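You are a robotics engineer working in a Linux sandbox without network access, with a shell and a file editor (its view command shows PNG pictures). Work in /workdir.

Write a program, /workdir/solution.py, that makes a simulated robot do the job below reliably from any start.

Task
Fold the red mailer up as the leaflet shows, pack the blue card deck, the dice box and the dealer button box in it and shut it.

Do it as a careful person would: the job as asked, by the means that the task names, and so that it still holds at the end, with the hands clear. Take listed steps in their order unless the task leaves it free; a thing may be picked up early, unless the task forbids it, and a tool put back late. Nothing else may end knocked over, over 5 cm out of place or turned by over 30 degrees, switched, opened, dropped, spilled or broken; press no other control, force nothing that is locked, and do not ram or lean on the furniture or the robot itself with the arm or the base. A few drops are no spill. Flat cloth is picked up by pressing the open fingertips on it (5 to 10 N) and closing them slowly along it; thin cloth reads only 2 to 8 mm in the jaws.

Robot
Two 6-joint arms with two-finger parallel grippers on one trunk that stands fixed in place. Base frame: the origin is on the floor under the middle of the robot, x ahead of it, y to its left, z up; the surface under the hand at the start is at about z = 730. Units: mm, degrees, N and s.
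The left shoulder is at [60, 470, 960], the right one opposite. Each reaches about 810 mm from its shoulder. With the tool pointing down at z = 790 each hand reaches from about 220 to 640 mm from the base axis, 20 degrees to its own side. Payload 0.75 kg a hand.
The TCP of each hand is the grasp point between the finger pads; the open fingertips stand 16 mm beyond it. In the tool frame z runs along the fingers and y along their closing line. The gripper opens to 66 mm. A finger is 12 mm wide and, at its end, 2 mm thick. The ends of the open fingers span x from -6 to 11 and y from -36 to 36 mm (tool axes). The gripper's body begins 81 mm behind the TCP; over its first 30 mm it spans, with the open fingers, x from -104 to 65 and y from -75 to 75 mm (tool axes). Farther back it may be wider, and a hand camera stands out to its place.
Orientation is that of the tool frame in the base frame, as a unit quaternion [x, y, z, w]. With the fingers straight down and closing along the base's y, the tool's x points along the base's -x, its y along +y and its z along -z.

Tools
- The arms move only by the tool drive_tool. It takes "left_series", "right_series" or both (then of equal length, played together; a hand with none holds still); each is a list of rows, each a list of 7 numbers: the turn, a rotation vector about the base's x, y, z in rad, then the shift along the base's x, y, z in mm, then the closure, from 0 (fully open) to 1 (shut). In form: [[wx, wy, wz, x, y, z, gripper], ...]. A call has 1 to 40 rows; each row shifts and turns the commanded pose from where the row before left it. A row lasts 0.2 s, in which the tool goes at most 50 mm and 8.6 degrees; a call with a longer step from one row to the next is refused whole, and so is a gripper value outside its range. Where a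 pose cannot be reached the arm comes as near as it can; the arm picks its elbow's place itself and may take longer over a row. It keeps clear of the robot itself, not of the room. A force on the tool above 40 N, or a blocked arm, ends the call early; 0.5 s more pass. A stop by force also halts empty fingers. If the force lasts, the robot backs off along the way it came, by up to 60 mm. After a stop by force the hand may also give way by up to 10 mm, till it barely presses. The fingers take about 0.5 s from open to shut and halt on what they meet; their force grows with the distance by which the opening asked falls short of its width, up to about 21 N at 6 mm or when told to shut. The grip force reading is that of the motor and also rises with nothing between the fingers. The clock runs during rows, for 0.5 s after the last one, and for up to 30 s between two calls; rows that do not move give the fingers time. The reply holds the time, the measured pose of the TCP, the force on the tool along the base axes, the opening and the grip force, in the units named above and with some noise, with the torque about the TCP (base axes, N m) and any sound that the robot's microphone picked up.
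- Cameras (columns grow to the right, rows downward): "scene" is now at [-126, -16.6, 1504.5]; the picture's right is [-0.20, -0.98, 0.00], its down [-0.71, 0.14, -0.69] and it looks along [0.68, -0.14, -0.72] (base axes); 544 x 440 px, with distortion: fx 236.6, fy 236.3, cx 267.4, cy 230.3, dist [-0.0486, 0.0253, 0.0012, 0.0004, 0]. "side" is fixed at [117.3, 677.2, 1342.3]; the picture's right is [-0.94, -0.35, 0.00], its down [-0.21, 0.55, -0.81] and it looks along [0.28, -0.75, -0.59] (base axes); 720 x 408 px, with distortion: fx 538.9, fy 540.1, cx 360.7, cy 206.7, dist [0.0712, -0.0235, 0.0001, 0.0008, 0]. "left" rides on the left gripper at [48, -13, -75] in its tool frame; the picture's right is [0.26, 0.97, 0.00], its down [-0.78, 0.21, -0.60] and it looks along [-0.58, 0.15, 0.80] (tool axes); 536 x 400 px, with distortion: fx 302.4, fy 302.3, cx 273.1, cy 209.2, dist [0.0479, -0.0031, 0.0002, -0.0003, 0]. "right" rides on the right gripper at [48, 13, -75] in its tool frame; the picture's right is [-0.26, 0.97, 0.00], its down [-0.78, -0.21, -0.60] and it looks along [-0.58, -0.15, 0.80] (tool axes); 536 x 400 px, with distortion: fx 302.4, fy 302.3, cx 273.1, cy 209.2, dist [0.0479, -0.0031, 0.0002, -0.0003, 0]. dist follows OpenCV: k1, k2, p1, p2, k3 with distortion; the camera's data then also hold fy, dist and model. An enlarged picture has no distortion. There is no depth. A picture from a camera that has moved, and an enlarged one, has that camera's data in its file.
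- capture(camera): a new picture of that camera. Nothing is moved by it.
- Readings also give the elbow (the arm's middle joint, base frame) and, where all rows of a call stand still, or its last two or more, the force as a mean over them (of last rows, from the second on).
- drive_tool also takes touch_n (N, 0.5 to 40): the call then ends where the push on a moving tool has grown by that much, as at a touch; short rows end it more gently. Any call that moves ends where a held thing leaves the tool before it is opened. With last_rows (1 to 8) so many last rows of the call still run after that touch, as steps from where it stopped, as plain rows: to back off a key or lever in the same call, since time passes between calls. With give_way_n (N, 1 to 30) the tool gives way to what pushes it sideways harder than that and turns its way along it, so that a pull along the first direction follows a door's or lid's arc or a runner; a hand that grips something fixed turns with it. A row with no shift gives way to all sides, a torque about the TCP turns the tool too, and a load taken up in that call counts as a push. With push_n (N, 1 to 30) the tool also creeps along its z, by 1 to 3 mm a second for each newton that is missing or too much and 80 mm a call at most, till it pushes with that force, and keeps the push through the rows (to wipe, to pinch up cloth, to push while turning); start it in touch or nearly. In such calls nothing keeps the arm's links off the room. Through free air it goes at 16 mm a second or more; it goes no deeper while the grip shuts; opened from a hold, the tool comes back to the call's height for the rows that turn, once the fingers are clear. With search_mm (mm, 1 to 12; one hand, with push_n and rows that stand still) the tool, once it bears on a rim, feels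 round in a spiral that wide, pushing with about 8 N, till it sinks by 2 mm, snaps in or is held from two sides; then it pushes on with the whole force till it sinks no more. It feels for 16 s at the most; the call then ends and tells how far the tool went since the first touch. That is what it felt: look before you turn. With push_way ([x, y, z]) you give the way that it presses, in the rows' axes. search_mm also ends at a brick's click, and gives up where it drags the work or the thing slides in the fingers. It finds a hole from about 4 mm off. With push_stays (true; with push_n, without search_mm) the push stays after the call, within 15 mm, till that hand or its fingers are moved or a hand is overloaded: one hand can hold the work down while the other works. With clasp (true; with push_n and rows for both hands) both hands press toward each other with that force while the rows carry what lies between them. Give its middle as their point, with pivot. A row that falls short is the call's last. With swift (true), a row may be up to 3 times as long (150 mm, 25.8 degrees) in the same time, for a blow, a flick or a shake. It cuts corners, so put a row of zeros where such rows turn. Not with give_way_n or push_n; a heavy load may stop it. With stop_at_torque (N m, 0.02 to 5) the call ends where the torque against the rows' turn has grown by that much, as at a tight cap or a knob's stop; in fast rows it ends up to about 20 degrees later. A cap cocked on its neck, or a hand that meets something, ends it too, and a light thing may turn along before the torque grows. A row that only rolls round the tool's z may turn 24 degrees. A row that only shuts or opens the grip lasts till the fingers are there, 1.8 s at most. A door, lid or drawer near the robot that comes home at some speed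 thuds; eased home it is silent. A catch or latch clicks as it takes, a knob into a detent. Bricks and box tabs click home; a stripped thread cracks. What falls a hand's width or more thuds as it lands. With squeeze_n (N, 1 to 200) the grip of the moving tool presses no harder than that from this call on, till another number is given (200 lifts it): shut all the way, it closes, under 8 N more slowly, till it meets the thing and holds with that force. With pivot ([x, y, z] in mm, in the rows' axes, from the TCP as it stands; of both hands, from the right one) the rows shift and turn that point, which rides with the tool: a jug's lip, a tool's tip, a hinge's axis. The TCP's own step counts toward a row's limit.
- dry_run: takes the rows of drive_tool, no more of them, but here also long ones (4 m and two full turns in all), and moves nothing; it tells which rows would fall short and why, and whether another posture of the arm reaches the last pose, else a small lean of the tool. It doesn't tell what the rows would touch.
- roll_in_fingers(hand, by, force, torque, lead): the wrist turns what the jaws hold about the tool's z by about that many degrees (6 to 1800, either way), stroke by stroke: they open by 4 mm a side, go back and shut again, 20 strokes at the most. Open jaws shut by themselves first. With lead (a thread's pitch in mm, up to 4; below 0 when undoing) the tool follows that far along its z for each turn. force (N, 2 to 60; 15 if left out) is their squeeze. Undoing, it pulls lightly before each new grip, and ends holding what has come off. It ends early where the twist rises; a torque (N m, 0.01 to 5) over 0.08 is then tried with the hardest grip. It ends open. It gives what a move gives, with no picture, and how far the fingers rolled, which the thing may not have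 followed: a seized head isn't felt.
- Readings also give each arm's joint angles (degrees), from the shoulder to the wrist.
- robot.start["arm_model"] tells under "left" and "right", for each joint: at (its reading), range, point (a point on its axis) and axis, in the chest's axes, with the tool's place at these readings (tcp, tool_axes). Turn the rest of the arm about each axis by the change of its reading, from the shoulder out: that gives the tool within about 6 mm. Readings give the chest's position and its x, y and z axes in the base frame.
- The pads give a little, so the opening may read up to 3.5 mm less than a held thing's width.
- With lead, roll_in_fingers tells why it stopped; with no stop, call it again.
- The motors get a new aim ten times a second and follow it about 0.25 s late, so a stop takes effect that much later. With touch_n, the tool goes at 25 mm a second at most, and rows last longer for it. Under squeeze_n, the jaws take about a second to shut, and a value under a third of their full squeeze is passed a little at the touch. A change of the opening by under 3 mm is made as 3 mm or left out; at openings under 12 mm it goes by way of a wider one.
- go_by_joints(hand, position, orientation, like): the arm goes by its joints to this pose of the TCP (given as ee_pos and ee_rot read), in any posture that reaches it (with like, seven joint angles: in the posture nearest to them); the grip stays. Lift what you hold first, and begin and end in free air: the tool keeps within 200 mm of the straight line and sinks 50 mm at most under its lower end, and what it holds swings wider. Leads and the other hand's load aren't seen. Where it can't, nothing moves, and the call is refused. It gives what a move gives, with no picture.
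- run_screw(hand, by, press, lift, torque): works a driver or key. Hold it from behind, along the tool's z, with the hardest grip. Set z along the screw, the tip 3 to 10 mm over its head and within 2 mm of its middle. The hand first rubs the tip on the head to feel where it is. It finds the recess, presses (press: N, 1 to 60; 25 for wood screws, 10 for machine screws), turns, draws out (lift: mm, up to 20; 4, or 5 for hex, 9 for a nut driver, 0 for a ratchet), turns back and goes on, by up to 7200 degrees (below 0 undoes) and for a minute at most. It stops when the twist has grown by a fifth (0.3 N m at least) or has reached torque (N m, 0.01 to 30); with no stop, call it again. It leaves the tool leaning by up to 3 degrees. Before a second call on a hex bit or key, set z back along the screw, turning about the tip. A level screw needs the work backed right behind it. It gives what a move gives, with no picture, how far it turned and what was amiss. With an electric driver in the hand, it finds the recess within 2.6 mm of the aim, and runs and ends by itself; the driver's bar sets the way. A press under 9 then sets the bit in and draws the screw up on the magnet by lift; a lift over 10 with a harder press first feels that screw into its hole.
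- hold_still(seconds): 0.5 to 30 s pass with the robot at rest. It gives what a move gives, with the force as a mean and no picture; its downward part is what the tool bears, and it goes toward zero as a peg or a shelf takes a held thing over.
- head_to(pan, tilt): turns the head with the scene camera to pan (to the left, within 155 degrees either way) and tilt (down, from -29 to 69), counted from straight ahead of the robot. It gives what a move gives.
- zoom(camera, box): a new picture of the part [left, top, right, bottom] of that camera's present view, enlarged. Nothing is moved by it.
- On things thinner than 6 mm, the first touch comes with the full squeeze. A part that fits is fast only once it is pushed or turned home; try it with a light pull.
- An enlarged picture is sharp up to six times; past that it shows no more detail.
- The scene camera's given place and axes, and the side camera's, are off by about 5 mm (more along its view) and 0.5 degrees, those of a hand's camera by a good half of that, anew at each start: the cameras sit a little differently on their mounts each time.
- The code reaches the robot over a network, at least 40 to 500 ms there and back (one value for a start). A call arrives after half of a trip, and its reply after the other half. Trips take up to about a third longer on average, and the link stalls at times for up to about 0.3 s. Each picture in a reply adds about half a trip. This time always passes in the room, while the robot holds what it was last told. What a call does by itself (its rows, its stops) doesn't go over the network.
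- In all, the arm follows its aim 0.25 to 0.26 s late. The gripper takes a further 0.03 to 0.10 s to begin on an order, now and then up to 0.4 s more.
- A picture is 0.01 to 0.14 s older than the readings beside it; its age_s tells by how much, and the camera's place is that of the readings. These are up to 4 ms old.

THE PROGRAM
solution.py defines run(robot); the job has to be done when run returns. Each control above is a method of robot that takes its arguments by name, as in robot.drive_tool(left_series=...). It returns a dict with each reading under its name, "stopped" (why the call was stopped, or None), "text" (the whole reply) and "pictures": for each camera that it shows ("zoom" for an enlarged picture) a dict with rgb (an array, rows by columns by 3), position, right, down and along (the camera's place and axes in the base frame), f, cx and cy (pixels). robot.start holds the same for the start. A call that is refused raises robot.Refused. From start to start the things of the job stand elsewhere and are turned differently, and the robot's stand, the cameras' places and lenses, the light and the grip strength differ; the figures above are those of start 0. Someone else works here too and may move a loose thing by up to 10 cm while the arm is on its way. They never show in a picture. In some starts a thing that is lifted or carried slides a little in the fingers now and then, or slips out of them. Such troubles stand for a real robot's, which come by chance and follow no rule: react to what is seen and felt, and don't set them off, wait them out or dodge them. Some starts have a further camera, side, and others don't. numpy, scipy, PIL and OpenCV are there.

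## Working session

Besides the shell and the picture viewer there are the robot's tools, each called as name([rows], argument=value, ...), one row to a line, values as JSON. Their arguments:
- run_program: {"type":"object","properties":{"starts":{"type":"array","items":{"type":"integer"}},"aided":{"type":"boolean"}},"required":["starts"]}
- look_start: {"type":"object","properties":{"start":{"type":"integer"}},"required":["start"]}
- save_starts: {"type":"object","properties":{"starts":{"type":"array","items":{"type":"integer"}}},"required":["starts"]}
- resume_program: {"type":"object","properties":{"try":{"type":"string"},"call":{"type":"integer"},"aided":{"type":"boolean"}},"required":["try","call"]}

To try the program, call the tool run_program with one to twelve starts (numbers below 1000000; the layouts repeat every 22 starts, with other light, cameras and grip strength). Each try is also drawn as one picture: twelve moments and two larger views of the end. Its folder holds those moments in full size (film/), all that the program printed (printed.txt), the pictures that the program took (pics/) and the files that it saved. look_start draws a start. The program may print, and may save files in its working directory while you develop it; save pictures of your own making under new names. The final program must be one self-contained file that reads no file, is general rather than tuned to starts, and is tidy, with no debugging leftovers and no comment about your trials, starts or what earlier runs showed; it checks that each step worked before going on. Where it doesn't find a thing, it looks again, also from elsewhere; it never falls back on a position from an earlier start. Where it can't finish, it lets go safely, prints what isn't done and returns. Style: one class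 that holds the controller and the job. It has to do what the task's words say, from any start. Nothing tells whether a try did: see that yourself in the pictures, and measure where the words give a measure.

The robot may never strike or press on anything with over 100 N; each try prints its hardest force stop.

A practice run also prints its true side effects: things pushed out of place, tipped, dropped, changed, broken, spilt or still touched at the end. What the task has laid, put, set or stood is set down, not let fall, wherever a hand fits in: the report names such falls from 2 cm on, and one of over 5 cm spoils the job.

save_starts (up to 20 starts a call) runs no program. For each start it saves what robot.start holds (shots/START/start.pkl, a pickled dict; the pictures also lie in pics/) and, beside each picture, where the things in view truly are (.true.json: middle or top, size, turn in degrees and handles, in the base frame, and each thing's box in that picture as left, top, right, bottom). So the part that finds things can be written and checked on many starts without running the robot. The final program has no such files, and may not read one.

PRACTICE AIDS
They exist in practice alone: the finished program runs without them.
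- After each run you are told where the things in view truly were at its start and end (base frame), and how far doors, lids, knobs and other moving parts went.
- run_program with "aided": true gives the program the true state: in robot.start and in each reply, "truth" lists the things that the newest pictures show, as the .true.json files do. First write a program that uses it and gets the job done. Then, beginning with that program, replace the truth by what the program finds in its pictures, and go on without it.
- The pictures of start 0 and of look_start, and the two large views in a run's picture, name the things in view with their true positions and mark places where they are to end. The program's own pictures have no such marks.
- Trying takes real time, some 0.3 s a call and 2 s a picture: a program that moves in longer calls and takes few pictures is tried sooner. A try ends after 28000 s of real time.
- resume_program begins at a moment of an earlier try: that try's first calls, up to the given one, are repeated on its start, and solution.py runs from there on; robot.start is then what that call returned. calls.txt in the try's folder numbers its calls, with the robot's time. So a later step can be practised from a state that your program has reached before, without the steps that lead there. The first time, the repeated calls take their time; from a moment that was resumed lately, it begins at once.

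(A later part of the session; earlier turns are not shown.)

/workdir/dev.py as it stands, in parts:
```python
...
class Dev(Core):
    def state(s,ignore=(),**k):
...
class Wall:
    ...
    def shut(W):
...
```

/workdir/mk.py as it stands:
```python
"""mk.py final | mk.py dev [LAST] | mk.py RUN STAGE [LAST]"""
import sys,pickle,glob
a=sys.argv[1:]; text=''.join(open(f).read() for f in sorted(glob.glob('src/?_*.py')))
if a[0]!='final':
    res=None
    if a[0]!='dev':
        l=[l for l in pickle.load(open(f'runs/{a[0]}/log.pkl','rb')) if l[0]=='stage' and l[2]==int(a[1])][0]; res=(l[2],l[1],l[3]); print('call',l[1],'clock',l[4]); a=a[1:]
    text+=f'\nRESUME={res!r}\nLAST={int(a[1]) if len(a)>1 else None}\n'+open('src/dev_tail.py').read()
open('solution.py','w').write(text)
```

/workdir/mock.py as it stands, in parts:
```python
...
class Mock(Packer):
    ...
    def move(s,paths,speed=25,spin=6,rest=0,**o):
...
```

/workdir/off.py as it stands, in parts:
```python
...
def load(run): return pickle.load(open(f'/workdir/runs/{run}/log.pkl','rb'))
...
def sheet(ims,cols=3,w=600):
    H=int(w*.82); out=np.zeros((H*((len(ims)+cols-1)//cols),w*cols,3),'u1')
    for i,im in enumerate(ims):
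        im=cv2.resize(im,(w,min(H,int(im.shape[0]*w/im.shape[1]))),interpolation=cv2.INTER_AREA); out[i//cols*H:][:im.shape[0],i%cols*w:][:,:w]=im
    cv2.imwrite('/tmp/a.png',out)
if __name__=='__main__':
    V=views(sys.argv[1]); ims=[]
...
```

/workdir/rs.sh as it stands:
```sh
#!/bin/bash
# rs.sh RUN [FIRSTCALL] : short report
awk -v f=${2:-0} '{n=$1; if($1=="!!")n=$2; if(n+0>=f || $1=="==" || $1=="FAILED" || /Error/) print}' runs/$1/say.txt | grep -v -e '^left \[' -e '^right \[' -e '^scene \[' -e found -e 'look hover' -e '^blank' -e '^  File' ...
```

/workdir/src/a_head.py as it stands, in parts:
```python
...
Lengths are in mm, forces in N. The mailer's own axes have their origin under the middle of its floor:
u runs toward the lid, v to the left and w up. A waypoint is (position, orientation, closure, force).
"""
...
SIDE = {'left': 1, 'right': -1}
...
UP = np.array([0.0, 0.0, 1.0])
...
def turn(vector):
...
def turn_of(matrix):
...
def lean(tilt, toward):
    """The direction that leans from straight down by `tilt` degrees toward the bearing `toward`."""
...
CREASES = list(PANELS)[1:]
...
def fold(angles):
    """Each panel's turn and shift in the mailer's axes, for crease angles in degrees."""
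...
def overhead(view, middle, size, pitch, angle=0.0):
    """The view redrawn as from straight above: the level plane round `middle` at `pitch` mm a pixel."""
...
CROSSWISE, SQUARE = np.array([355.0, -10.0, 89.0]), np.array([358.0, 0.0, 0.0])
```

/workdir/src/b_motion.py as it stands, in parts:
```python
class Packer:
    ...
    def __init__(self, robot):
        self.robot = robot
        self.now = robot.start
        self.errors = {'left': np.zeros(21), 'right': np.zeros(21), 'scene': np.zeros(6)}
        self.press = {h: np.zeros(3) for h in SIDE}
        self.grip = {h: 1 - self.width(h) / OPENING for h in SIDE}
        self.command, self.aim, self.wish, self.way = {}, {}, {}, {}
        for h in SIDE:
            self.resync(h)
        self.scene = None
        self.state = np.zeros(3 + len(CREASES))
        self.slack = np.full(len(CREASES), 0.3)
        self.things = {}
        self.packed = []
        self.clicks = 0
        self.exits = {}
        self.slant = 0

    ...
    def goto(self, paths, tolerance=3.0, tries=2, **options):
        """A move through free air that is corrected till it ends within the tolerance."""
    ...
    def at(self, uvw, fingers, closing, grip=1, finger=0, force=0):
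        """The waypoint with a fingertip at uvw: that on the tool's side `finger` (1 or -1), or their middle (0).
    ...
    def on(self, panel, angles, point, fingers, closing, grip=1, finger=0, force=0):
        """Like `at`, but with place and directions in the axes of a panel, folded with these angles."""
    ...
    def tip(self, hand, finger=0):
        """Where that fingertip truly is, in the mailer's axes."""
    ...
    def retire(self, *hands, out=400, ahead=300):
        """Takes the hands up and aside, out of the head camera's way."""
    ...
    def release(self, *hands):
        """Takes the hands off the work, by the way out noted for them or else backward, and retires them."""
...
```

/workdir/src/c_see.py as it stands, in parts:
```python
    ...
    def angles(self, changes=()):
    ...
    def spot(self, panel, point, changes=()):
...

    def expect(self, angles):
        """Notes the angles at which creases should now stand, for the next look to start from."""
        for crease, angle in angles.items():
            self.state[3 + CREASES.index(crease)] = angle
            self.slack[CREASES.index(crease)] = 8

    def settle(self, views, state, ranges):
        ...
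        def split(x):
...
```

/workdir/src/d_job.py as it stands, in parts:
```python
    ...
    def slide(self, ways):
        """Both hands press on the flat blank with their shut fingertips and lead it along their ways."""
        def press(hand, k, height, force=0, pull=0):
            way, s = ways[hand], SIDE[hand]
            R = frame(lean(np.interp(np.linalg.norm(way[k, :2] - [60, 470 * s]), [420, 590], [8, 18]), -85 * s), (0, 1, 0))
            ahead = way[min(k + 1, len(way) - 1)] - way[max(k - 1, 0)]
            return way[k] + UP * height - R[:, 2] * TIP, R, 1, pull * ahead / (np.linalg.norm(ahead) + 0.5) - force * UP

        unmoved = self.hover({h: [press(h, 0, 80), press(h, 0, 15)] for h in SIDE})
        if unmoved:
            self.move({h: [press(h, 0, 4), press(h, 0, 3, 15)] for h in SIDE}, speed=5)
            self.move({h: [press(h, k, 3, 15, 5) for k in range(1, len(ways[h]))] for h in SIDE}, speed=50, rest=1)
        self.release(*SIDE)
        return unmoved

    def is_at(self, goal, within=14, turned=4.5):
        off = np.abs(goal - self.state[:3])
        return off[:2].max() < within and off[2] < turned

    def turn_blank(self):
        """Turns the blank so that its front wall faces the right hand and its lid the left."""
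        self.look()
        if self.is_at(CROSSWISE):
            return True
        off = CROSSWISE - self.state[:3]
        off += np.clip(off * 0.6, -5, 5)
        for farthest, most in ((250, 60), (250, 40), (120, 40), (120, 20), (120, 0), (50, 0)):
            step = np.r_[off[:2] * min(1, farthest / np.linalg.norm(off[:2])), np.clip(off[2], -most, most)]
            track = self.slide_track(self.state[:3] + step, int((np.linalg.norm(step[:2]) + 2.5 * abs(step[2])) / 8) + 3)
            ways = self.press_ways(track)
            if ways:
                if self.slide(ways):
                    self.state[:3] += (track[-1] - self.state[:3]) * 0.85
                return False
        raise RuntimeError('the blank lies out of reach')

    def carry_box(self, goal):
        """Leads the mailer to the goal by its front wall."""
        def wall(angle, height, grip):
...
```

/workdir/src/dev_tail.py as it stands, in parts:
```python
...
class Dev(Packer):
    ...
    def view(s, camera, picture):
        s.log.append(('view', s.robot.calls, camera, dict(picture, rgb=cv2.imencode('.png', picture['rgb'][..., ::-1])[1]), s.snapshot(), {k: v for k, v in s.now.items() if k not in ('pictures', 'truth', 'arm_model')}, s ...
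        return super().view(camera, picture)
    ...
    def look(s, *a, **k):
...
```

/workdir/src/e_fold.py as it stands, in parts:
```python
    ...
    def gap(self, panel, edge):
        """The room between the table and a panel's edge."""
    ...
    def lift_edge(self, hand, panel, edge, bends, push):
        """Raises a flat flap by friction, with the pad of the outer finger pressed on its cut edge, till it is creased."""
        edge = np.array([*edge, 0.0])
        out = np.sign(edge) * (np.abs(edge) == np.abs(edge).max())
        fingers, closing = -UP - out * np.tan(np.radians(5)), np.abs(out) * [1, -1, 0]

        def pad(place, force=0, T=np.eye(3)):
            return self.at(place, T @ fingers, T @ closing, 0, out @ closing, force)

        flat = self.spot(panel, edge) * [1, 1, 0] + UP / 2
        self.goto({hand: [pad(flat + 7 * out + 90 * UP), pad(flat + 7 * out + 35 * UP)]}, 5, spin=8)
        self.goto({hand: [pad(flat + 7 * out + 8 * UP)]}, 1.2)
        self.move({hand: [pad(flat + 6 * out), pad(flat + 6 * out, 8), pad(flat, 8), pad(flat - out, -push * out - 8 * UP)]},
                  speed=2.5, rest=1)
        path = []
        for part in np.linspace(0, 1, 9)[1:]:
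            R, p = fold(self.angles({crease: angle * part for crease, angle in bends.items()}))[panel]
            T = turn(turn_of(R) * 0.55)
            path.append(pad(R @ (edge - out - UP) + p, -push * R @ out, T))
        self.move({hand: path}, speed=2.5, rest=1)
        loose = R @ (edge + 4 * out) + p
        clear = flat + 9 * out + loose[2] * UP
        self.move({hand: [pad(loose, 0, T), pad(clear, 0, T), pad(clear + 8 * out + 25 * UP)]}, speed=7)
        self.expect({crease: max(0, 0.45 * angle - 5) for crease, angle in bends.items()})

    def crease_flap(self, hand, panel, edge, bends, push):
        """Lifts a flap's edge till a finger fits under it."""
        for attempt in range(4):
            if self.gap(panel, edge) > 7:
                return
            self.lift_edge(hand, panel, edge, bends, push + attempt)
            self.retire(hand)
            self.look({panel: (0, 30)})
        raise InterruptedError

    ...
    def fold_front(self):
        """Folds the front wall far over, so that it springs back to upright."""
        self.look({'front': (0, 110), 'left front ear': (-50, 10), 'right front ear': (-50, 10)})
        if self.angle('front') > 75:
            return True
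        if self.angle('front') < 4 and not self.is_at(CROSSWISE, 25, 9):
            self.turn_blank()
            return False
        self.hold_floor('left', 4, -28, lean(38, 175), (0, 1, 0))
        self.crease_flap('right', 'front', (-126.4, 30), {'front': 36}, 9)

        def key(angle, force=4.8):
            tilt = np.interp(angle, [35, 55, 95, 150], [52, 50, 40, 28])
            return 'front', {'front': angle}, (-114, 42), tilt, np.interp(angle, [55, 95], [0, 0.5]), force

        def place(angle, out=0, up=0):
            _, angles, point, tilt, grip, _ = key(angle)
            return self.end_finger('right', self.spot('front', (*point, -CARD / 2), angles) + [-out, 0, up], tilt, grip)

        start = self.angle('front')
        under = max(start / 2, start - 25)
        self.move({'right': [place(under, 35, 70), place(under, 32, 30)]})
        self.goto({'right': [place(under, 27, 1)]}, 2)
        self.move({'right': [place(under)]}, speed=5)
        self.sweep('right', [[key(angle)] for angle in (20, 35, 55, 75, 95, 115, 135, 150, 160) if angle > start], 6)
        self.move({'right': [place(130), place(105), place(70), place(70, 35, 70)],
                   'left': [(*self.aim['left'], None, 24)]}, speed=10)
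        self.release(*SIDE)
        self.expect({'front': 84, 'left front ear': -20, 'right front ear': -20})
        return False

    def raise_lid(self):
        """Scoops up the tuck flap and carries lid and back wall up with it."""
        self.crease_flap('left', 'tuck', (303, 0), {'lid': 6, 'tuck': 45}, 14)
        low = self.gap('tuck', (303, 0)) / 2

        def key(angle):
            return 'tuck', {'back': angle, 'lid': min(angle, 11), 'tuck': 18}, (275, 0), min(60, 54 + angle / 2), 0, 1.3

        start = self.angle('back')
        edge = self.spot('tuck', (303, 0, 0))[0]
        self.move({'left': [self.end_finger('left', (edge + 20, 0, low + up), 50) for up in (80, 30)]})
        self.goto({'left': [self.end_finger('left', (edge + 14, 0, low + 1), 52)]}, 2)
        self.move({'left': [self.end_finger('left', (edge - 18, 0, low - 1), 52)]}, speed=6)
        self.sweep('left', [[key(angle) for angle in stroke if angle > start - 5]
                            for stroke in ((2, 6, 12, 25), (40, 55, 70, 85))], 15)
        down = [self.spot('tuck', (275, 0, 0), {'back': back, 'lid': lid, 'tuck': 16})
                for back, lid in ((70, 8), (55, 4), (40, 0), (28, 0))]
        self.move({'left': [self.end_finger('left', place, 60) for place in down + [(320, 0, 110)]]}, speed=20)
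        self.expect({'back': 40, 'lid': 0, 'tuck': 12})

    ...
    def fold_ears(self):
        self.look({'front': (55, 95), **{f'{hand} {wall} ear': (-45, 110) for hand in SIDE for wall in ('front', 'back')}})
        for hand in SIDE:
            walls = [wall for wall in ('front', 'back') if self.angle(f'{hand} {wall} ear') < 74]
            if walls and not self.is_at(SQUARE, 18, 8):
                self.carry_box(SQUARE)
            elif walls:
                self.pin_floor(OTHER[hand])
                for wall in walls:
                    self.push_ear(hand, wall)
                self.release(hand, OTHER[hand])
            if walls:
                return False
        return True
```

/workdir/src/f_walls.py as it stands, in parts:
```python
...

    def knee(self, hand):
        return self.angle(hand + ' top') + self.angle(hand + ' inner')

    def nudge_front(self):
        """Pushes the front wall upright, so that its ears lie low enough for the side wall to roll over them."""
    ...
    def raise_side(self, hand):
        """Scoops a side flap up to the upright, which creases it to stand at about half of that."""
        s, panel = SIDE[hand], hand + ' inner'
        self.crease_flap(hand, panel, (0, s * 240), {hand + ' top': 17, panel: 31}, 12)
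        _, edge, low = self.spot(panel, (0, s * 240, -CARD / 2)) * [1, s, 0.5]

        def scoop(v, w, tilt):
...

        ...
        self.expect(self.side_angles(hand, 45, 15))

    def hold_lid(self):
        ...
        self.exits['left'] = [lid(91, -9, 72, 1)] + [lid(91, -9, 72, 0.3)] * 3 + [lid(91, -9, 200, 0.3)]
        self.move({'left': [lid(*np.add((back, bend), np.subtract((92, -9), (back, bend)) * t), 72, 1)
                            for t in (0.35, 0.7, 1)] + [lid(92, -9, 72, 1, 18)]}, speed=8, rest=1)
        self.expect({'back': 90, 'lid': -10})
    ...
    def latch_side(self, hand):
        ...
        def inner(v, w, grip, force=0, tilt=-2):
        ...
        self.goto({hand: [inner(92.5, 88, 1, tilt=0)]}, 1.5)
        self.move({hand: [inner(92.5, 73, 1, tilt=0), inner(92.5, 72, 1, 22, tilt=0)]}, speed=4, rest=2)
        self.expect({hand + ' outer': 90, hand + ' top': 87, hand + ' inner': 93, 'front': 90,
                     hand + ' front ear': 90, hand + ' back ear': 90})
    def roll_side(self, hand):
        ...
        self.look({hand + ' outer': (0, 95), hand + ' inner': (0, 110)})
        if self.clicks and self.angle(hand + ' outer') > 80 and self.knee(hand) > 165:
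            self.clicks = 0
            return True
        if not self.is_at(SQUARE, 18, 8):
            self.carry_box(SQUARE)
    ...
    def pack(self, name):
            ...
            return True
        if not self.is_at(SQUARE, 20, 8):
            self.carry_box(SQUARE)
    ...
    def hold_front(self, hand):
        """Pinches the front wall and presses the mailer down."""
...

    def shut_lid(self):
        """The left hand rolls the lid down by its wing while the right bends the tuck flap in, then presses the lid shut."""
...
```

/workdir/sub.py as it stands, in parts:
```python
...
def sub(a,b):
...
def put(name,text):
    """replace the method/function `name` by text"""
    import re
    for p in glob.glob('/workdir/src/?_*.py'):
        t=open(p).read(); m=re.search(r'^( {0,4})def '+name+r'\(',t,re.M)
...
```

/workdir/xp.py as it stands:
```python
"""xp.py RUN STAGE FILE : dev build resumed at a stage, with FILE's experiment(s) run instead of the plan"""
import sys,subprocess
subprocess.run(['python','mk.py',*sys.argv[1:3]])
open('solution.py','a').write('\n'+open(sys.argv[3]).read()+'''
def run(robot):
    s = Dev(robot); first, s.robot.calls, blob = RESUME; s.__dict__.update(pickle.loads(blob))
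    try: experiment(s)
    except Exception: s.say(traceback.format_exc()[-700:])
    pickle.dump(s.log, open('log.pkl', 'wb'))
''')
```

```bash
cd /workdir && cat sub.py && python - <<'E'
from sub import *
# edge lift
sub("fingers, closing = -UP - out * np.tan(np.radians(5)),", "fingers, closing = -UP - out * np.tan(np.radians(7)),")
sub("T = turn(turn_of(R) * 0.55)", "T = turn(turn_of(R) * (0.9 if panel == 'tuck' else 0.6))")
put('crease_flap', '''    def crease_flap(self, hand, panel, edge, bends):
        """Lifts a flap's edge till a finger fits under it, pushing harder each time that the pad slips."""
        for push in (15, 17, 19, 21):
            if self.gap(panel, edge) < 7:
                self.lift_edge(hand, panel, edge, bends, push)
                self.retire(hand)
                self.look({panel: (0, 30)})
        if self.gap(panel, edge) < 7:
            raise InterruptedError
''')
sub("{'front': 36}, 9)", "{'front': 36})")
sub("{'lid': 6, 'tuck': 45}, 14)", "{'lid': 3, 'tuck': 40})")
sub("{hand + ' top': 17, panel: 31}, 12)", "{hand + ' top': 17, panel: 31})")
# front further
sub("(20, 35, 55, 75, 95, 115, 135, 150, 160) if angle > start]", "(20, 35, 55, 75, 95, 115, 135, 150, 160, 164) if angle > start]")
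sub("        if self.angle('front') > 75:\n", "        if self.angle('front') > 83:\n")
sub("self.expect({'front': 84, 'left front ear': -20, 'right front ear': -20})", "self.expect({'front': 86, 'left front ear': -32, 'right front ear': -32})")
# slide
sub("press(h, 0, 3, 15)]", "press(h, 0, 3, 18)]"); sub("press(h, k, 3, 15, 5)", "press(h, k, 3, 18, 6)")
sub("def is_at(self, goal, within=14, turned=4.5):", "def is_at(self, goal, within=20, turned=8):")
sub("if self.is_at(CROSSWISE):", "if self.is_at(CROSSWISE, 14, 7):")
sub("off += np.clip(off * 0.6, -5, 5)", "off += np.clip(off, -5, 5) * [1, 1, 1.6]")
import re,glob
for f in glob.glob('src/?_*.py'):
    t=open(f).read(); t=t.replace("is_at(SQUARE, 18, 8)","is_at(SQUARE)").replace("is_at(SQUARE, 20, 8)","is_at(SQUARE)").replace("is_at(CROSSWISE, 25, 9)","is_at(CROSSWISE, 25, 11)"); open(f,'w').write(t)
sub("        self.packed = []\n","")
sub('''    def expect(self, angles):
        """Notes the angles at which creases should now stand, for the next look to start from."""
        for crease, angle in angles.items():
            self.state[3 + CREASES.index(crease)] = angle
            self.slack[CREASES.index(crease)] = 8
''','''    def expect(self, angles, slack=8):
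        """Notes the angles at which creases should now stand, and how surely, for the next look to start from."""
        for crease, angle in angles.items():
            self.state[3 + CREASES.index(crease)] = angle
            self.slack[CREASES.index(crease)] = slack
''')
E
python - <<'E'
import sys; sys.argv=['x']
exec(open('/workdir/off.py').read().split("if __name__")[0])
ims=[]
for st in (0,3,7,12,15,18):
    S=pickle.load(open(f'/workdir/shots/{st}/start.pkl','rb')); p=S['pictures']['scene']
    v=dict(rgb=p['rgb'].astype('f4'),f=p['f'],centre=np.array([p['cx'],p['cy']]),place=np.array(p['position']),axes=np.array([p[k] for k in('right','down','along')]))
    v['card']=v['clear']=np.ones(v['rgb'].shape[:2],'f4')
    o=overhead(v,np.array([450.,0,730]),(800,1800),3); im=np.rot90(o['rgb'].astype('u1')[...,::-1]).copy()
    for y in (-600,-400,0,400,600): x=int(300-y/3); cv2.line(im,(x,0),(x,12),(0,255,0),1); cv2.putText(im,str(y),(x+2,22),0,.4,(0,255,0))
    ims.append(im)
cv2.imwrite('/tmp/a.png',np.vstack([np.hstack(ims[:2]),np.hstack(ims[2:4]),np.hstack(ims[4:])]))
E
```

```text
import glob
def sub(a,b):
    hits=[p for p in glob.glob('/workdir/src/*.py') if a in open(p).read()]
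    assert len(hits)==1 and open(hits[0]).read().count(a)==1,(hits,a)
    t=open(hits[0]).read(); open(hits[0],'w').write(t.replace(a,b))
def put(name,text):
    """replace the method/function `name` by text"""
    import re
    for p in glob.glob('/workdir/src/?_*.py'):
        t=open(p).read(); m=re.search(r'^( {0,4})def '+name+r'\(',t,re.M)
        if m:
            e=re.search(r'\n+(?=^ {0,%d}\S)|\n*\Z'%len(m[1]),t[m.end():],re.M); end=m.end()+e.start()
            open(p,'w').write(t[:m.start()]+text.strip('\n')+t[end:]); return
    raise KeyError(name)
```

View /tmp/a.png

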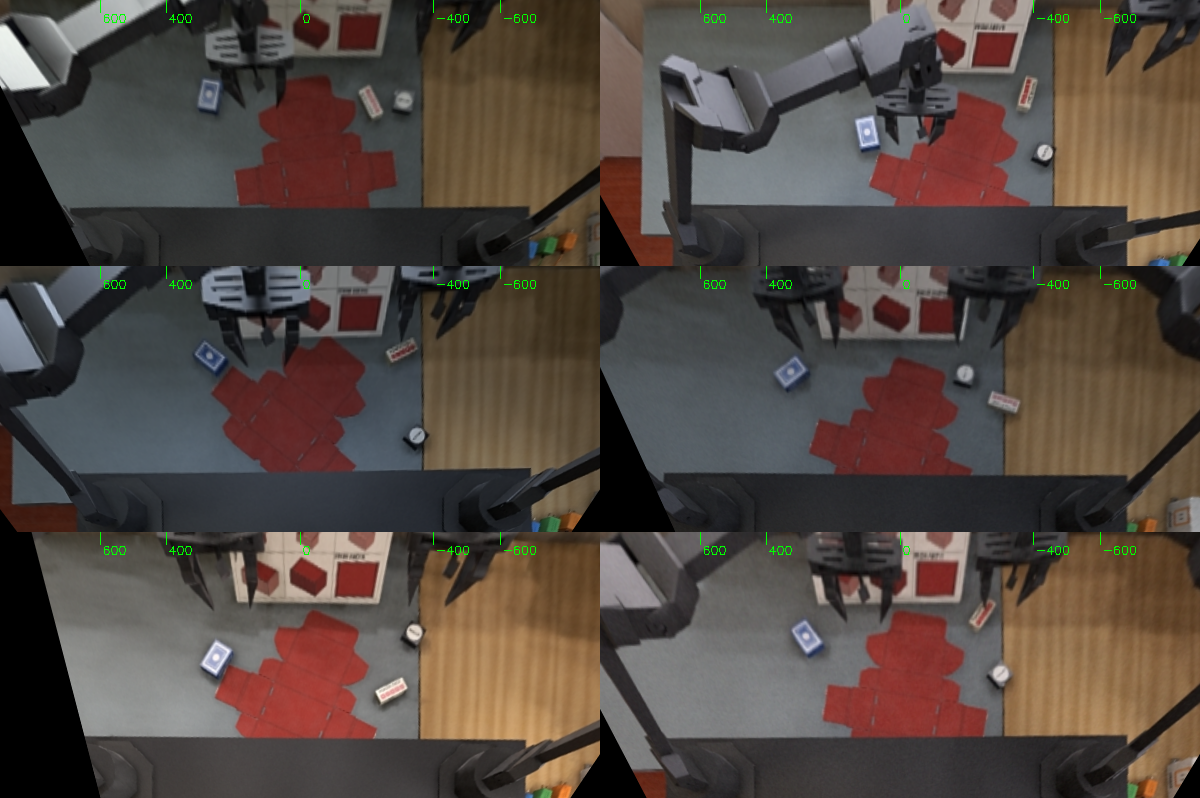

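```bash
cd /workdir && python - <<'E'
from sub import *
sub('''        self.move({hand: [inner(92.5, 73, 1, tilt=0), inner(92.5, 72, 1, 22, tilt=0)]}, speed=4, rest=2)
''','''        for force in (22, 26, 28):
            self.move({hand: [inner(92.5, 80, 1, tilt=0), inner(92.5, 73, 1, tilt=0), inner(92.5, 72, 1, force, tilt=0)]},
                      speed=4, rest=2)
            if self.clicks > 1:
                break
''')
sub('''        if self.clicks and self.angle(hand + ' outer') > 80 and self.knee(hand) > 165:
            self.clicks = 0
            return True
''','''        if self.angle(hand + ' outer') > 80:
            self.expect({hand + ' outer': 90, hand + ' top': 87, hand + ' inner': 93, 'front': 89, 'back': 89,
                         hand + ' front ear': 90, hand + ' back ear': 90}, 0.05)
            return True
''')
sub('''    def knee(self, hand):
        return self.angle(hand + ' top') + self.angle(hand + ' inner')

''','')
sub("np.subtract((92, -9), (back, bend))", "np.subtract((95, -11), (back, bend))")
sub("[lid(92, -9, 72, 1, 18)]", "[lid(95, -11, 72, 1, 18)]")
put('shut_lid', '''    def look_at_lid(self):
        """Looks at the lid from the side as well, since from the head a half open lid looks shut."""
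        self.move({'right': [self.at((55, -250, 205), (0.34, 0.93, -0.25), (0.76, -0.37, -0.54), 0)]}, speed=30, spin=8, rest=2)
        self.look({'lid': (-30, 95), 'tuck': (30, 100)}, ['right'])

    def lid_grip(self, angle, grip=1, v=58, off=2, load=False):
        """The waypoint for the right hand round lid and wing; with `load` it bears the crease and keeps the box down."""
        force = load * 3.8 / np.sin(np.radians(max(angle, 20)))
        return self.on('lid', {'lid': angle}, (199, -v, off), (-0.47, 1, 0), (0, 0, -1), grip, force=force)

    def lower_lid(self):
        """The right hand pinches the lid and rolls it to where the tuck flap can still swing over the front wall."""
        start = self.angle('lid')
        wide = 0 if start < 35 else 0.35
        if start < 5:
            self.hold_front('left')
        self.goto({'right': [self.lid_grip(start, wide, v) for v in (240, 130)]}, spin=8)
        self.move({'right': [self.lid_grip(start, wide)]}, speed=8)
        self.exits['right'] = [self.lid_grip(start, wide)] * 3 + [self.lid_grip(start, wide, 200)]
        self.move({'right': [self.lid_grip(start)] * 5 + [self.lid_grip(start + 2, load=True)]})
        if start < 5:
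            self.release('left')
        self.exits['right'] = [self.lid_grip(48, 0.6)] * 3 + [self.lid_grip(48, 0.6, 200)]
        self.move({'right': [self.lid_grip(angle, load=True) for angle in np.linspace(start + 2, 48, 6)]}, speed=7, spin=4, rest=1)
        self.expect({'right wing': 172, 'lid': np.degrees(np.arccos((self.tip('right')[2] - 68) / 72))}, 1)

    def tuck_in(self):
        """The left hand bends the tuck flap in and keeps it there till it has passed behind the front wall."""
        def tuck(lid, angle, out=38, off=0, force=0):
            R, p = fold(self.angles({'lid': lid, 'tuck': angle}))['tuck']
            return self.at(R @ (241.5 + out, -45, -2.5 - off) + p, lean(42, 0), (0, 1, 0), force=R[:, 2] * force)

        lid, start = self.angle('lid'), self.angle('tuck')
        self.goto({'left': [self.at((-135, 30, 145), lean(35, 0), (0, 1, 0)), tuck(lid, start, off=22)]}, 2.5)
        self.move({'left': [tuck(lid, angle, force=angle / 20) for angle in np.linspace(start, 124, 6)]}, speed=6, rest=1)
        keys = ((lid + 5, 124), (60, 123), (66, 120))
        self.move({'right': [self.lid_grip(angle, load=True) for angle, _ in keys],
                   'left': [tuck(*key, force=6) for key in keys]}, speed=3, rest=1)
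        self.exits['right'] = [self.lid_grip(66)] + [self.lid_grip(66, 0.75, off=3)] * 3 + [self.lid_grip(66, 0.75, 170, 0)]
        self.move({'left': [tuck(66, 112, 30, 25), tuck(66, 112, -30, 30)]}, speed=10)

    def shut_lid(self):
        """Rolls the lid down, tucks its flap in and presses it shut."""
        def top(angle, off=0, force=0):
            return self.at(self.spot('lid', (225, 0, -2.5 - off), {'lid': angle}), lean(8, -60), (0, 1, 0), force=force)

        self.look_at_lid()
        self.retire('right')
        if self.angle('lid') > 86:
            return True
        if not self.is_at(SQUARE) and self.angle('lid') < 5:
            self.carry_box(SQUARE)
            return False
        self.lower_lid()
        self.look({'tuck': (30, 100)})
        self.tuck_in()
        self.move({'left': [top(66, 25)]}, speed=10)
        self.move({'left': [top(66, 0, 2)]}, speed=5)
        self.expect({'lid': 80, 'tuck': 80, 'left wing': 93, 'right wing': 95})
        self.release('right')
        self.exits['left'] = [top(90), top(90, 60)]
        self.move({'left': [top(angle, 0, force) for angle, force in ((74, 4), (81, 5), (87, 5), (90, 8), (90, 15))]},
                  speed=4, rest=2)
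        self.release('left')
        return False
''')
E
cat mock.py | head -70
```

```text
"""Offline run of the plan with an ideal robot: reports joint margins and clearances. mock.py START [FIRST LAST [x y heading]]"""
import sys,pickle,glob,json,numpy as np,cv2
from scipy.spatial import cKDTree
exec(compile(''.join(open(f).read() for f in sorted(glob.glob('/workdir/src/?_*.py'))),'solution.py','exec'))
np.set_printoptions(precision=0,suppress=True,linewidth=200)
def loft(secs,step=5):
    out=[]
    for a,b in zip(secs[:-1],secs[1:]):
        a,b=np.array(a,float),np.array(b,float)
        for t in np.linspace(0,1,int(abs(b[0]-a[0])/step)+2):
            z,x0,x1,y0,y1=a+(b-a)*t; xs=np.linspace(x0,x1,int((x1-x0)/step)+2); ys=np.linspace(y0,y1,int((y1-y0)/step)+2)
            out+=[(x,y,z) for x in xs for y in ys if t in(0,1) or x in(x0,x1) or y in(y0,y1)]
    return np.array(out)
FING=loft([(16,-5,7,0,2),(-42,-27,27,0,24),(-78,-22,22,0,24)],4)
PARTS={'rail':loft([(-78,-26,26,-75,75),(-97,-26,26,-75,75)],6),'d405':loft([(-88,-104,-62,-21,21),(-125,-100,-55,-21,21)],6),'wrist':loft([(-97,-55,22,-25,25),(-150,-30,22,-25,25),(-225,-25,25,-30,30)],8)}
CAM=loft([(-72,44,65,4,26),(-95,44,65,4,26)],6); PARTS['cam']=CAM
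def cloud(g,h):
    o=33*(1-g); return dict(PARTS,cam=CAM*[1,-SIDE[h],1],fP=FING+[0,o,0],fM=FING*[1,-1,1]-[0,o,0])
MAPS={}
for n,(_,_,_,o) in PANELS.items():
    m=np.ones((700,700),'u1'); cv2.fillPoly(m,[np.round(np.array(o)[:,::-1]+350).astype('i4')],0); MAPS[n]=cv2.distanceTransform(m,cv2.DIST_L2,5)
LIM=np.array([[-175,175],[-104,70],[2,178],[-175,175],[-105,126],[-175,175]])
class Rob:
    class Refused(Exception): pass
    def head_to(s,**k): pass
class Mock(Packer):
    def __init__(s,start):
        r=Rob(); r.start=pickle.load(open(f'/workdir/shots/{start}/start.pkl','rb')); super().__init__(r); s.now=dict(r.start,text='',stopped=None)
        T={t['name']:t for f in glob.glob(f'/workdir/shots/{start}/pics/*.true.json') for t in json.load(open(f))['things']}
        s.state[:3]=*T['red mailer']['centre'][:2],wrap(T['red mailer']['yaw']+90)
        s.things={n:np.array([*T[n]['centre'][:2],T[n]['yaw']+90*('deck' in n)]) for n in THINGS}; s.q={h:s.joints(h) for h in SIDE}; s.held=None; s.quiet=False; s.rowsum=0
    def note(s,k,v,lim):
        if v<lim: s.acc[k]=min(s.acc.get(k,1e9),v)
    def move(s,paths,speed=25,spin=6,rest=0,**o):
        steps={h:s.steps(h,p,speed,spin) for h,p in paths.items()}; s.acc={}; n=max(map(len,steps.values())); s.rowsum+=n+rest+4
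        turns,shifts=placed_panels(s.state)
        for i in range(n):
            for h,st in steps.items():
                p,R,g,f=st[min(i,len(st)-1)]; s.aim[h]=p,R; s.grip[h]=g; s.press[h]=f
                q=inverse(h,p,R); d=np.degrees(q); s.note(h[0]+':jump',-np.abs(np.degrees(q-s.q[h])).max(),-25); s.q[h]=s.wish[h]=q
                s.note(h[0]+':q5',abs(d[4]),20); s.note(h[0]+':bend',d[2]-11.3,30)
                for j in range(6): s.note(f'{h[0]}:lim{j+1}',min(d[j]-LIM[j,0],LIM[j,1]-d[j]),6)
                s.now[h+'_joint angles']=list(np.insert(d,2,0)); s.now[h+'_gripper_width']=max(3,66*(1-g))
            W={h:{k:P@s.aim[h][1].T+s.aim[h][0] for k,P in cloud(s.grip[h],h).items()} for h in SIDE}
            if np.linalg.norm(s.aim['left'][0]-s.aim['right'][0])<330:
                s.note('hands',cKDTree(np.vstack(list(W['left'].values()))[::2]).query(np.vstack(list(W['right'].values()))[::3],distance_upper_bound=50)[0].min(),18)
            for h in steps:
                for k,P in W[h].items():
                    if k!='cam': s.note(f'{h[0]}:{k}-plate',np.hypot(np.maximum(P[:,0]-180,0),np.maximum(P[:,2]-835,0)).min(),10)
                    s.note(f'{h[0]}:{k}-leaflet',(625+(P[:,2]-730)*.25-P[:,0]+np.maximum(np.abs(P[:,1]+50)-300,0)).min(),10)
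                    s.note(f'{h[0]}:{k}-table',P[:,2].min()-730,8 if k in PARTS else -4)
                    if P[:,2].min()<1000:
                        for name,R,p in zip(PANELS,turns,shifts):
                            if k not in PARTS and (not FINGERS or abs(R[2,2]-1)<1e-3 and p[2]<733): continue
                            X=(P-p)@R; ij=np.clip(np.round(X[:,:2]+350).astype(int),0,699)
                            s.note(f'{h[0]}:{k}-{name}',np.hypot(MAPS[name][ij[:,0],ij[:,1]],X[:,2]).min()-1.5,6)
        f=sys._getframe(1); f=[g for g in (f,f.f_back,f.f_back.f_back) if g.f_code.co_name not in ("goto","hover")][0]
        if s.acc and not s.quiet: print(f'  {f.f_code.co_name}:{f.f_lineno}',' '.join(h[0]+str(np.degrees(s.q[h]).round().astype(int).tolist()).replace(' ','') for h in steps),' '.join(f'{k}={v:.0f}' for k,v in s.acc.items()))
        if s.held and s.grip[s.held[0]]>.9: p,R=s.aim[s.held[0]]; s.things[s.held[1]]=np.r_[(p+R[:,2]*16)[:2],np.degrees(np.arctan2(R[1,1],R[0,1]))-90]
        else: s.held=None
        return True
    def learn(s,h): pass
    def look(s,*a,**k): pass
    def capture(s,c): return dict(place=0,axes=0,f=0,centre=0,clear=np.ones((2,2)))
    def mailer_view(s,*a): return {}
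    def find_blank(s): return 0
    def sighting(s,v): s.n=getattr(s,'n',-1)+1; return [{'camera':(['scene']+['left']*7+['right']*7)[s.n]}]
    def solve_errors(s,a): return True
    def find_thing(s,n): return s.things[n]
    def seen_in_box(s,v,n,*a): return 1 if np.abs(s.local([*s.things[n][:2],730])[:2]).max()<60 else None
```

```bash
cd /workdir && sed -i "s/\[0\].min(),18)/[0].min(),18)/" mock.py && tail -22 mock.py | cut -c1-220; python mock.py 3 13 14 2>&1 | head -14 | cut -c1-230; python mock.py 3 3 5 2>&1 | grep lift_edge | head -8 | cut -c1-200
```

```text
    def learn(s,h): pass
    def look(s,*a,**k): pass
    def capture(s,c): return dict(place=0,axes=0,f=0,centre=0,clear=np.ones((2,2)))
    def mailer_view(s,*a): return {}
    def find_blank(s): return 0
    def sighting(s,v): s.n=getattr(s,'n',-1)+1; return [{'camera':(['scene']+['left']*7+['right']*7)[s.n]}]
    def solve_errors(s,a): return True
    def find_thing(s,n): return s.things[n]
    def seen_in_box(s,v,n,*a): return 1 if np.abs(s.local([*s.things[n][:2],730])[:2]).max()<60 else None
    def latch_side(s,h): super().latch_side(h); s.clicks=2
    def holds(s,h,n): s.held=h,n; return True
def fit_mailer(v,state,*a): return state,0,0,100,1
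def match_thing(v,name,m,*a): return 1,np.r_[m[:2],job.things[name][2]]
FINGERS='-f' in sys.argv
if __name__=='__main__':
    a=[float(x) for x in sys.argv[1:] if x!='-f']; job=Mock(int(a[0])); first,last=(int(a[1]),int(a[2])) if len(a)>1 else (0,99)
    for k,(name,step) in list(enumerate(job.plan()))[:last]:
        job.quiet=k<first
        if k==first and len(a)>3: job.state[:3]=a[3:6]
        if not job.quiet: print('==',k,name,job.state[:3],'t',job.rowsum//5)
        job.persist(step)
    print('== end',job.state[:3],'t',job.rowsum//5)
== 13 shutting the lid [358.   0.   0.] t 888
  tuck_in:1445 l[77,46,69,-47,63,98] hands=14
  tuck_in:1447 r[46,38,129,158,67,-62] l[78,48,71,-48,61,102] hands=6
  tuck_in:1450 l[81,41,70,-45,69,98] hands=11
  lower_lid:1430 r[48,47,127,163,80,-80] r:rail-table=7
  lower_lid:1434 r[42,31,126,145,54,-37] r:rail-table=7
  tuck_in:1445 l[77,46,69,-47,63,98] hands=14
  tuck_in:1447 r[46,38,129,158,67,-62] l[78,48,71,-48,61,102] hands=6
  tuck_in:1450 l[81,41,70,-45,69,98] hands=11
  lower_lid:1430 r[48,47,127,163,80,-80] r:rail-table=7
  lower_lid:1434 r[42,31,126,145,54,-37] r:rail-table=7
  tuck_in:1445 l[77,46,69,-47,63,98] hands=14
  tuck_in:1447 r[46,38,129,158,67,-62] l[78,48,71,-48,61,102] hands=6
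  tuck_in:1450 l[81,41,70,-45,69,98] hands=11
```

```bash
cd /workdir && python - <<'E'
from sub import *
sub("(241.5 + out, -45, -2.5 - off)","(241.5 + out, -32, -2.5 - off)")
E
python mock.py 3 13 14 2>&1 | head -4 | cut -c1-230; cat > x/lid.py <<'E'
def experiment(s):
    for h in SIDE: s.expect({h + ' outer': 90, h + ' top': 87, h + ' inner': 93, 'front': 89, 'back': 89, h + ' front ear': 90, h + ' back ear': 90}, 0.05)
    for k in range(3):
        if s.shut_lid(): break
E
python xp.py 052_start3 13 x/lid.py
```

```text
== 13 shutting the lid [358.   0.   0.] t 888
  tuck_in:1447 r[46,38,129,158,67,-62] l[78,46,75,-49,59,104] hands=9
  tuck_in:1450 l[81,38,75,-46,67,100] hands=14
  lower_lid:1430 r[48,47,127,163,80,-80] r:rail-table=7
call 470 clock 1072.3
```

resume_program(try="052_start3", call=470, aided=true)

```text
start 3: the program ran to its end; ended at 1169 s after 37 calls; force stops 1, the hardest at 40 N; side effects: none; picture: runs/056_start3/film.png
truly, at the start (base frame, mm): red mailer middle [261.0, -151.0, 731.0], turned -108.0 degrees; blue card deck middle [435.0, 97.0, 739.0], turned 102.0 degrees; red mailer inside top [265.0, -153.0, 733.0], turned -108.0 degrees; dice box middle [556.0, -379.0, 739.0], turned 164.0 degrees; dealer button box middle [379.0, -431.0, 738.0], turned 155.0 degrees; red mailer left outer wall middle [302.0, -26.0, 731.0], turned to -0.0 degrees (shut 90.0, open 0.0); red mailer left wall top middle [314.0, 10.0, 731.0], turned to 0.0 degrees (shut 90.0, open 0.0); red mailer left front ear middle [212.0, -8.0, 731.0], turned to -0.0 degrees (shut 90.0, open 0.0); red mailer left inner wall middle [325.0, 45.0, 731.0], turned to 0.0 degrees (shut 90.0, open 0.0); red mailer left back ear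 middle [386.0, -65.0, 731.0], turned to 0.0 degrees (shut 90.0, open 0.0); red mailer front wall middle [173.0, -123.0, 731.0], turned to 0.0 degrees (shut 90.0, open 0.0); red mailer back wall middle [349.0, -180.0, 731.0], turned to -0.0 degrees (shut 90.0, open 0.0); red mailer left lid wing middle [471.0, -102.0, 731.0], turned to 0.0 degrees (shut 90.0, open 0.0); red mailer lid middle [436.0, -209.0, 731.0], turned to -0.0 degrees (shut 90.0, open 0.0); red mailer right outer wall middle [220.0, -277.0, 731.0], turned to -0.0 degrees (shut 90.0, open 0.0); red mailer right lid wing middle [401.0, -316.0, 731.0], turned to 0.0 degrees (shut 90.0, open 0.0)
truly, at the end (base frame, mm): red mailer middle [371.0, -3.0, 731.0], turned -92.0 degrees; blue card deck middle [372.0, 22.0, 742.0], turned 89.0 degrees; red mailer inside top [375.0, -3.0, 733.0], turned -92.0 degrees; dice box middle [371.0, -41.0, 742.0], turned 179.0 degrees; dealer button box middle [374.0, 25.0, 759.0], turned 178.0 degrees; red mailer right wall top middle [368.0, -98.0, 800.0], turned to 83.5 degrees (shut 90.0, open 0.0); red mailer right front ear middle [335.0, -97.0, 765.0], turned to 89.5 degrees (shut 90.0, open 0.0); red mailer right outer wall middle [368.0, -101.0, 766.0], turned to 89.6 degrees (shut 90.0, open 0.0); red mailer left wall top middle [373.0, 92.0, 799.0], turned to 93.3 degrees (shut 90.0, open 0.0); red mailer right inner wall middle [368.0, -94.0, 767.0], turned to 95.9 degrees (shut 90.0, open 0.0); red mailer left front ear middle [340.0, 93.0, 765.0], turned to 89.5 degrees (shut 90.0, open 0.0); red mailer right back ear middle [400.0, -99.0, 764.0], turned to 89.5 degrees (shut 90.0, open 0.0); red mailer right lid wing middle [370.0, -84.0, 773.0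], turned to 103.2 degrees (shut 90.0, open 0.0); red mailer left outer wall middle [373.0, 96.0, 766.0], turned to 89.6 degrees (shut 90.0, open 0.0); red mailer left inner wall middle [373.0, 89.0, 766.0], turned to 86.0 degrees (shut 90.0, open 0.0); red mailer left lid wing middle [374.0, 83.0, 772.0], turned to 92.0 degrees (shut 90.0, open 0.0)
truly, parts that move: red mailer left outer wall turns from 90 (shut) to 0 (open) degrees: -0 at the start, -0.1 to 90.4 on the way, 89.6 at the end; red mailer left wall top turns from 90 (shut) to 0 (open) degrees: 0 at the start, 0 to 99.7 on the way, 93.3 at the end; red mailer left front ear turns from 90 (shut) to 0 (open) degrees: -0 at the start, -51.8 to 165 on the way, 89.5 at the end; red mailer left inner wall turns from 90 (shut) to 0 (open) degrees: 0 at the start, -0.1 to 110.8 on the way, 86 at the end; red mailer left back ear turns from 90 (shut) to 0 (open) degrees: 0 at the start, -21.7 to 158 on the way, 89.5 at the end; red mailer front wall turns from 90 (shut) to 0 (open) degrees: 0 at the start, 0 to 154.3 on the way, 89.2 at the end; red mailer back wall turns from 90 (shut) to 0 (open) degrees: -0 at the start, -0.1 to 145.2 on the way, 91.1 at the end; red mailer left lid wing turns from 90 (shut) to 0 (open) degrees: 0 at the start, 0 to 172 on the way, 92 at the end
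```

```bash
cd /workdir && ./rs.sh 056_start3 | cut -c1-170; python lg.py 056_start3 471 510 LID,TK,LW,RW | cut -c1-170
```

```text
 473 t1077 look_at_lid [0.84] [361.7 -1.6 2. ] err [4.7 -4.6 -0. ] F=89 B=89 LID=-8 TK=56 LFE=90 LBE=90 LW=92 LO=90 LT=87 LI=93 RFE=90 RBE=90 RW=93 RO=90 RT=87(+3) RI=93(
 490 t1117 shut_lid [0.0, 0.0, 0.56, 0.56] [363.2 -1.6 1.8] err [5.2 -4.6 -0.2] F=89 B=89 LID=50(+4) TK=53(-4) LFE=90 LBE=90 LW=91 LO=90 LT=87(-6) LI=93 RFE=90 RBE=90 RW=
 506 t1162 look_at_lid [0.82] [375.9 -7.8 -1.5] err [4.9 -4.8 0.5] F=89 B=89 LID=94(+3) TK=85(-3) LFE=90 LBE=90 LW=93 LO=90 LT=87(-6) LI=93 RFE=90 RBE=90 RW=95(-8) RO=90 
471 look_at_lid box 357,3,2 LID=-10 TK=57 LW=92 RW=92 | r 57,-248,201 m 2,2,-3 F 0,-1,2 w66
474 retire LW=92 RW=92 | r -72,-393,184 m 3,3,0 F 7,1,0 w66
475 hold_front LID=-10 TK=57 LW=92 RW=92 | l -60,1,106 m -1,2,1 F -4,10,1 w30
477 hold_front  | l -57,-1,41 m 2,-1,-1 F 1,0,3 w30
478 hold_front  | l -57,0,40 m 2,0,-1 F -1,5,22 w2
479 lower_lid RW=92 | r 71,-128,140 m 2,2,-0 F -9,-3,2 w66
480 lower_lid LID=-11 TK=56 RW=132 | r 69,-58,140 m -0,-0,-1 F -9,-5,4 w66
481 lower_lid LID=-8 TK=56 RW=172 | r 69,-58,141 m 2,0,-1 F 7,3,5 w6
482 release LID=-8 TK=56 RW=172 | l -68,201,113 m 2,1,-2 F 5,-7,-3 w30
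483 retire LID=-8 TK=56 LW=92 RW=172 | l -45,405,183 m 2,1,-1 F -1,-1,-5 w30
484 lower_lid LID=46 TK=56 LW=92 RW=172 | r 4,-56,117 m -2,2,-0 F 2,1,9 w6
491 tuck_in LID=47 TK=56 LW=92 RW=172 | l -65,-29,162 m 4,3,1 F -1,12,0 w0
492 tuck_in LID=47 TK=56 LW=92 RW=172 | l -72,-35,160 m -3,-3,0 F -2,13,1 w0
493 tuck_in LID=47 TK=56 LW=92 RW=172 | l -67,-31,161 m 2,1,0 F 0,-2,1 w0
494 tuck_in box 363,1,1 LID=48 TK=121 LW=92 RW=172 | l -35,-34,105 m -1,-2,-1 F -7,7,2 w0
495 tuck_in box 372,-2,-2 LID=64 TK=119 LW=92 RW=172 | l -37,-30,79 m 6,2,-1 F -1,-1,4 w0 | r 1,-61,97 m 7,-3,-1 F 4,3,6 w6
496 tuck_in LID=64 TK=105 LW=92 RW=172 | l -75,-32,144 m -0,0,-5 F 1,-0,-5 w0
497 shut_lid LID=65 TK=105 LW=92 RW=172 | l -15,2,131 m 2,1,-5 F 8,-14,-2 w0
498 shut_lid LID=67 TK=105 LW=92 RW=172 | l -28,-0,112 m -0,-0,-1 F 2,-2,7 w0
499 release LID=68 TK=104 LW=92 RW=103 | r -4,-171,98 m 1,-1,-2 F 4,2,-8 w16
500 retire LID=68 TK=104 LW=92 RW=103 | r -77,-394,182 m -0,0,-2 F 6,0,0 w16
501 shut_lid LID=91 TK=88 LW=92 RW=103 | l -38,3,64 m -0,3,-9 F 1,1,13 w0
502 release LID=91 TK=88 LW=92 RW=103 | l -39,0,127 m -2,0,-6 F 1,-1,-4 w0
503 retire LW=92 RW=103 | l -50,403,179 m 0,-0,-5 F 7,-3,-1 w0
504 look_at_lid LID=91 TK=88 RW=103 | r 56,-251,202 m 1,-1,-3 F 1,-1,2 w66
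507 retire LW=92 RW=103 | r -64,-395,183 m 1,-1,-1 F 7,1,0 w66
```

```bash
cd /workdir && ls runs | tail -12 | tr '\n' ' '; tail -12 runs/048_start0/printed.txt | cut -c1-220; python lg.py 052_start3 450 470 LW,RW | grep -e fold_wing -e release | cut -c1-120; python off.py 056_start3 489 505 506
```

```text
050_start0 050_start1 050_start3 050_start7 051_start0 051_start3 052_start3 052_start7 053_start7 054_start7 055_start7 056_start3 press81    t=896 box [386.0, 16.0, 731.0] 9 tilt 0 l:[ -8.3 170.6 100.4] F[ 1.6 -2.6 -7.8] w17 r:[-35.7  -0.1  82.4] F[ 0.9 -0.2  3.9] w0  B=91.1 F=89.4 LI=86.1 LID=83.3 LO=89.6 LT=93.3 LW=103.3 RI=95.7 RO=89.6 RT=83.6 R
    83.3 95.8 103.3 93.2
press87    t=898 box [386.0, 16.0, 731.0] 9 tilt 0 l:[ -8.3 170.6 100.4] F[ 2.  -2.5 -6.7] w17 r:[-36.1  -0.9  72.7] F[1.5 0.4 4.5] w0  B=91.1 F=89.2 LI=86.1 LID=88.2 LO=89.6 LT=93.3 LW=103.3 RI=95.7 RO=89.6 RT=83.6 RW=9
    88.2 91.5 103.3 93.2
press90    t=899 box [386.0, 16.0, 731.0] 9 tilt 0 l:[ -8.3 170.6 100.4] F[ 1.2 -2.5 -6.4] w17 r:[-37.4  -1.6  66.6] F[1.3 0.4 8.4] w0  B=91.1 F=89.2 LI=86.1 LID=91.2 LO=89.6 LT=93.3 LW=103.2 RI=95.7 RO=89.6 RT=83.6 RW=9
    91.2 88.4 103.2 93.2
press90    t=900 box [386.0, 16.0, 731.0] 9 tilt 0 l:[ -7.8 171.1 100.4] F[ 1.4 -3.  -6.6] w17 r:[-36.9  -1.5  66.6] F[ 4.2  4.4 15.9] w0  B=91.1 F=89.2 LI=86.1 LID=91.2 LO=89.6 LT=93.3 LW=103.2 RI=95.7 RO=89.6 RT=83.6 R
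    91.2 88.4 103.2 93.2
end        t=904 box [386.0, 16.0, 731.0] 9 tilt 0 l:[ -8.1 171.3 100.8] F[ 1.4 -1.3 -4.9] w17 r:[-37.    1.4 129.2] F[ 1.1  2.9 -4.1] w0  B=91.1 F=89.2 LI=86.1 LID=91.2 LO=89.6 LT=93.3 LW=103.2 RI=95.7 RO=89.6 RT=83.6 R
    91.2 88.4 103.2 93.2
end        t=913 box [386.0, 16.0, 731.0] 9 tilt 0 l:[ -8.4 171.4 101.5] F[ 1.4 -1.6 -5.2] w17 r:[ -48.8 -247.3  148.1] F[ 6.2  5.1 -1.9] w0  B=91.1 F=89.2 LFE=89.5 LI=86.1 LID=91.2 LO=89.6 LT=93.3 LW=103.2 RFE=89.5 RO=8
    91.2 88.4 103.2 None
451 fold_wing box 357,3,2 RW=0 | r 117,-129,109 m -2,1,1 F -9,-3,5 w66
452 fold_wing RW=142 | r 90,-63,118 m -0,-2,-0 F -10,-6,5 w66
453 fold_wing RW=172 | r 63,-59,123 m -2,4,-1 F 10,6,-8 w6
454 release  | r 67,-201,123 m 2,-1,-2 F 6,0,-8 w66
456 release LW=0 RW=92 | l -70,201,116 m 3,1,1 F 4,-6,-2 w29
463 fold_wing LW=0 | l 121,129,108 m 1,-1,1 F -7,3,5 w66
464 fold_wing LW=147 | l 92,65,118 m 1,4,-0 F -8,5,4 w66
465 fold_wing LW=172 | l 65,62,124 m -1,-1,-0 F 9,-6,-9 w6
466 release  | l 70,201,124 m 4,1,0 F 6,-2,-8 w66
468 release LW=92 RW=92 | r -66,-199,115 m 4,1,-0 F 5,6,-4 w30
```

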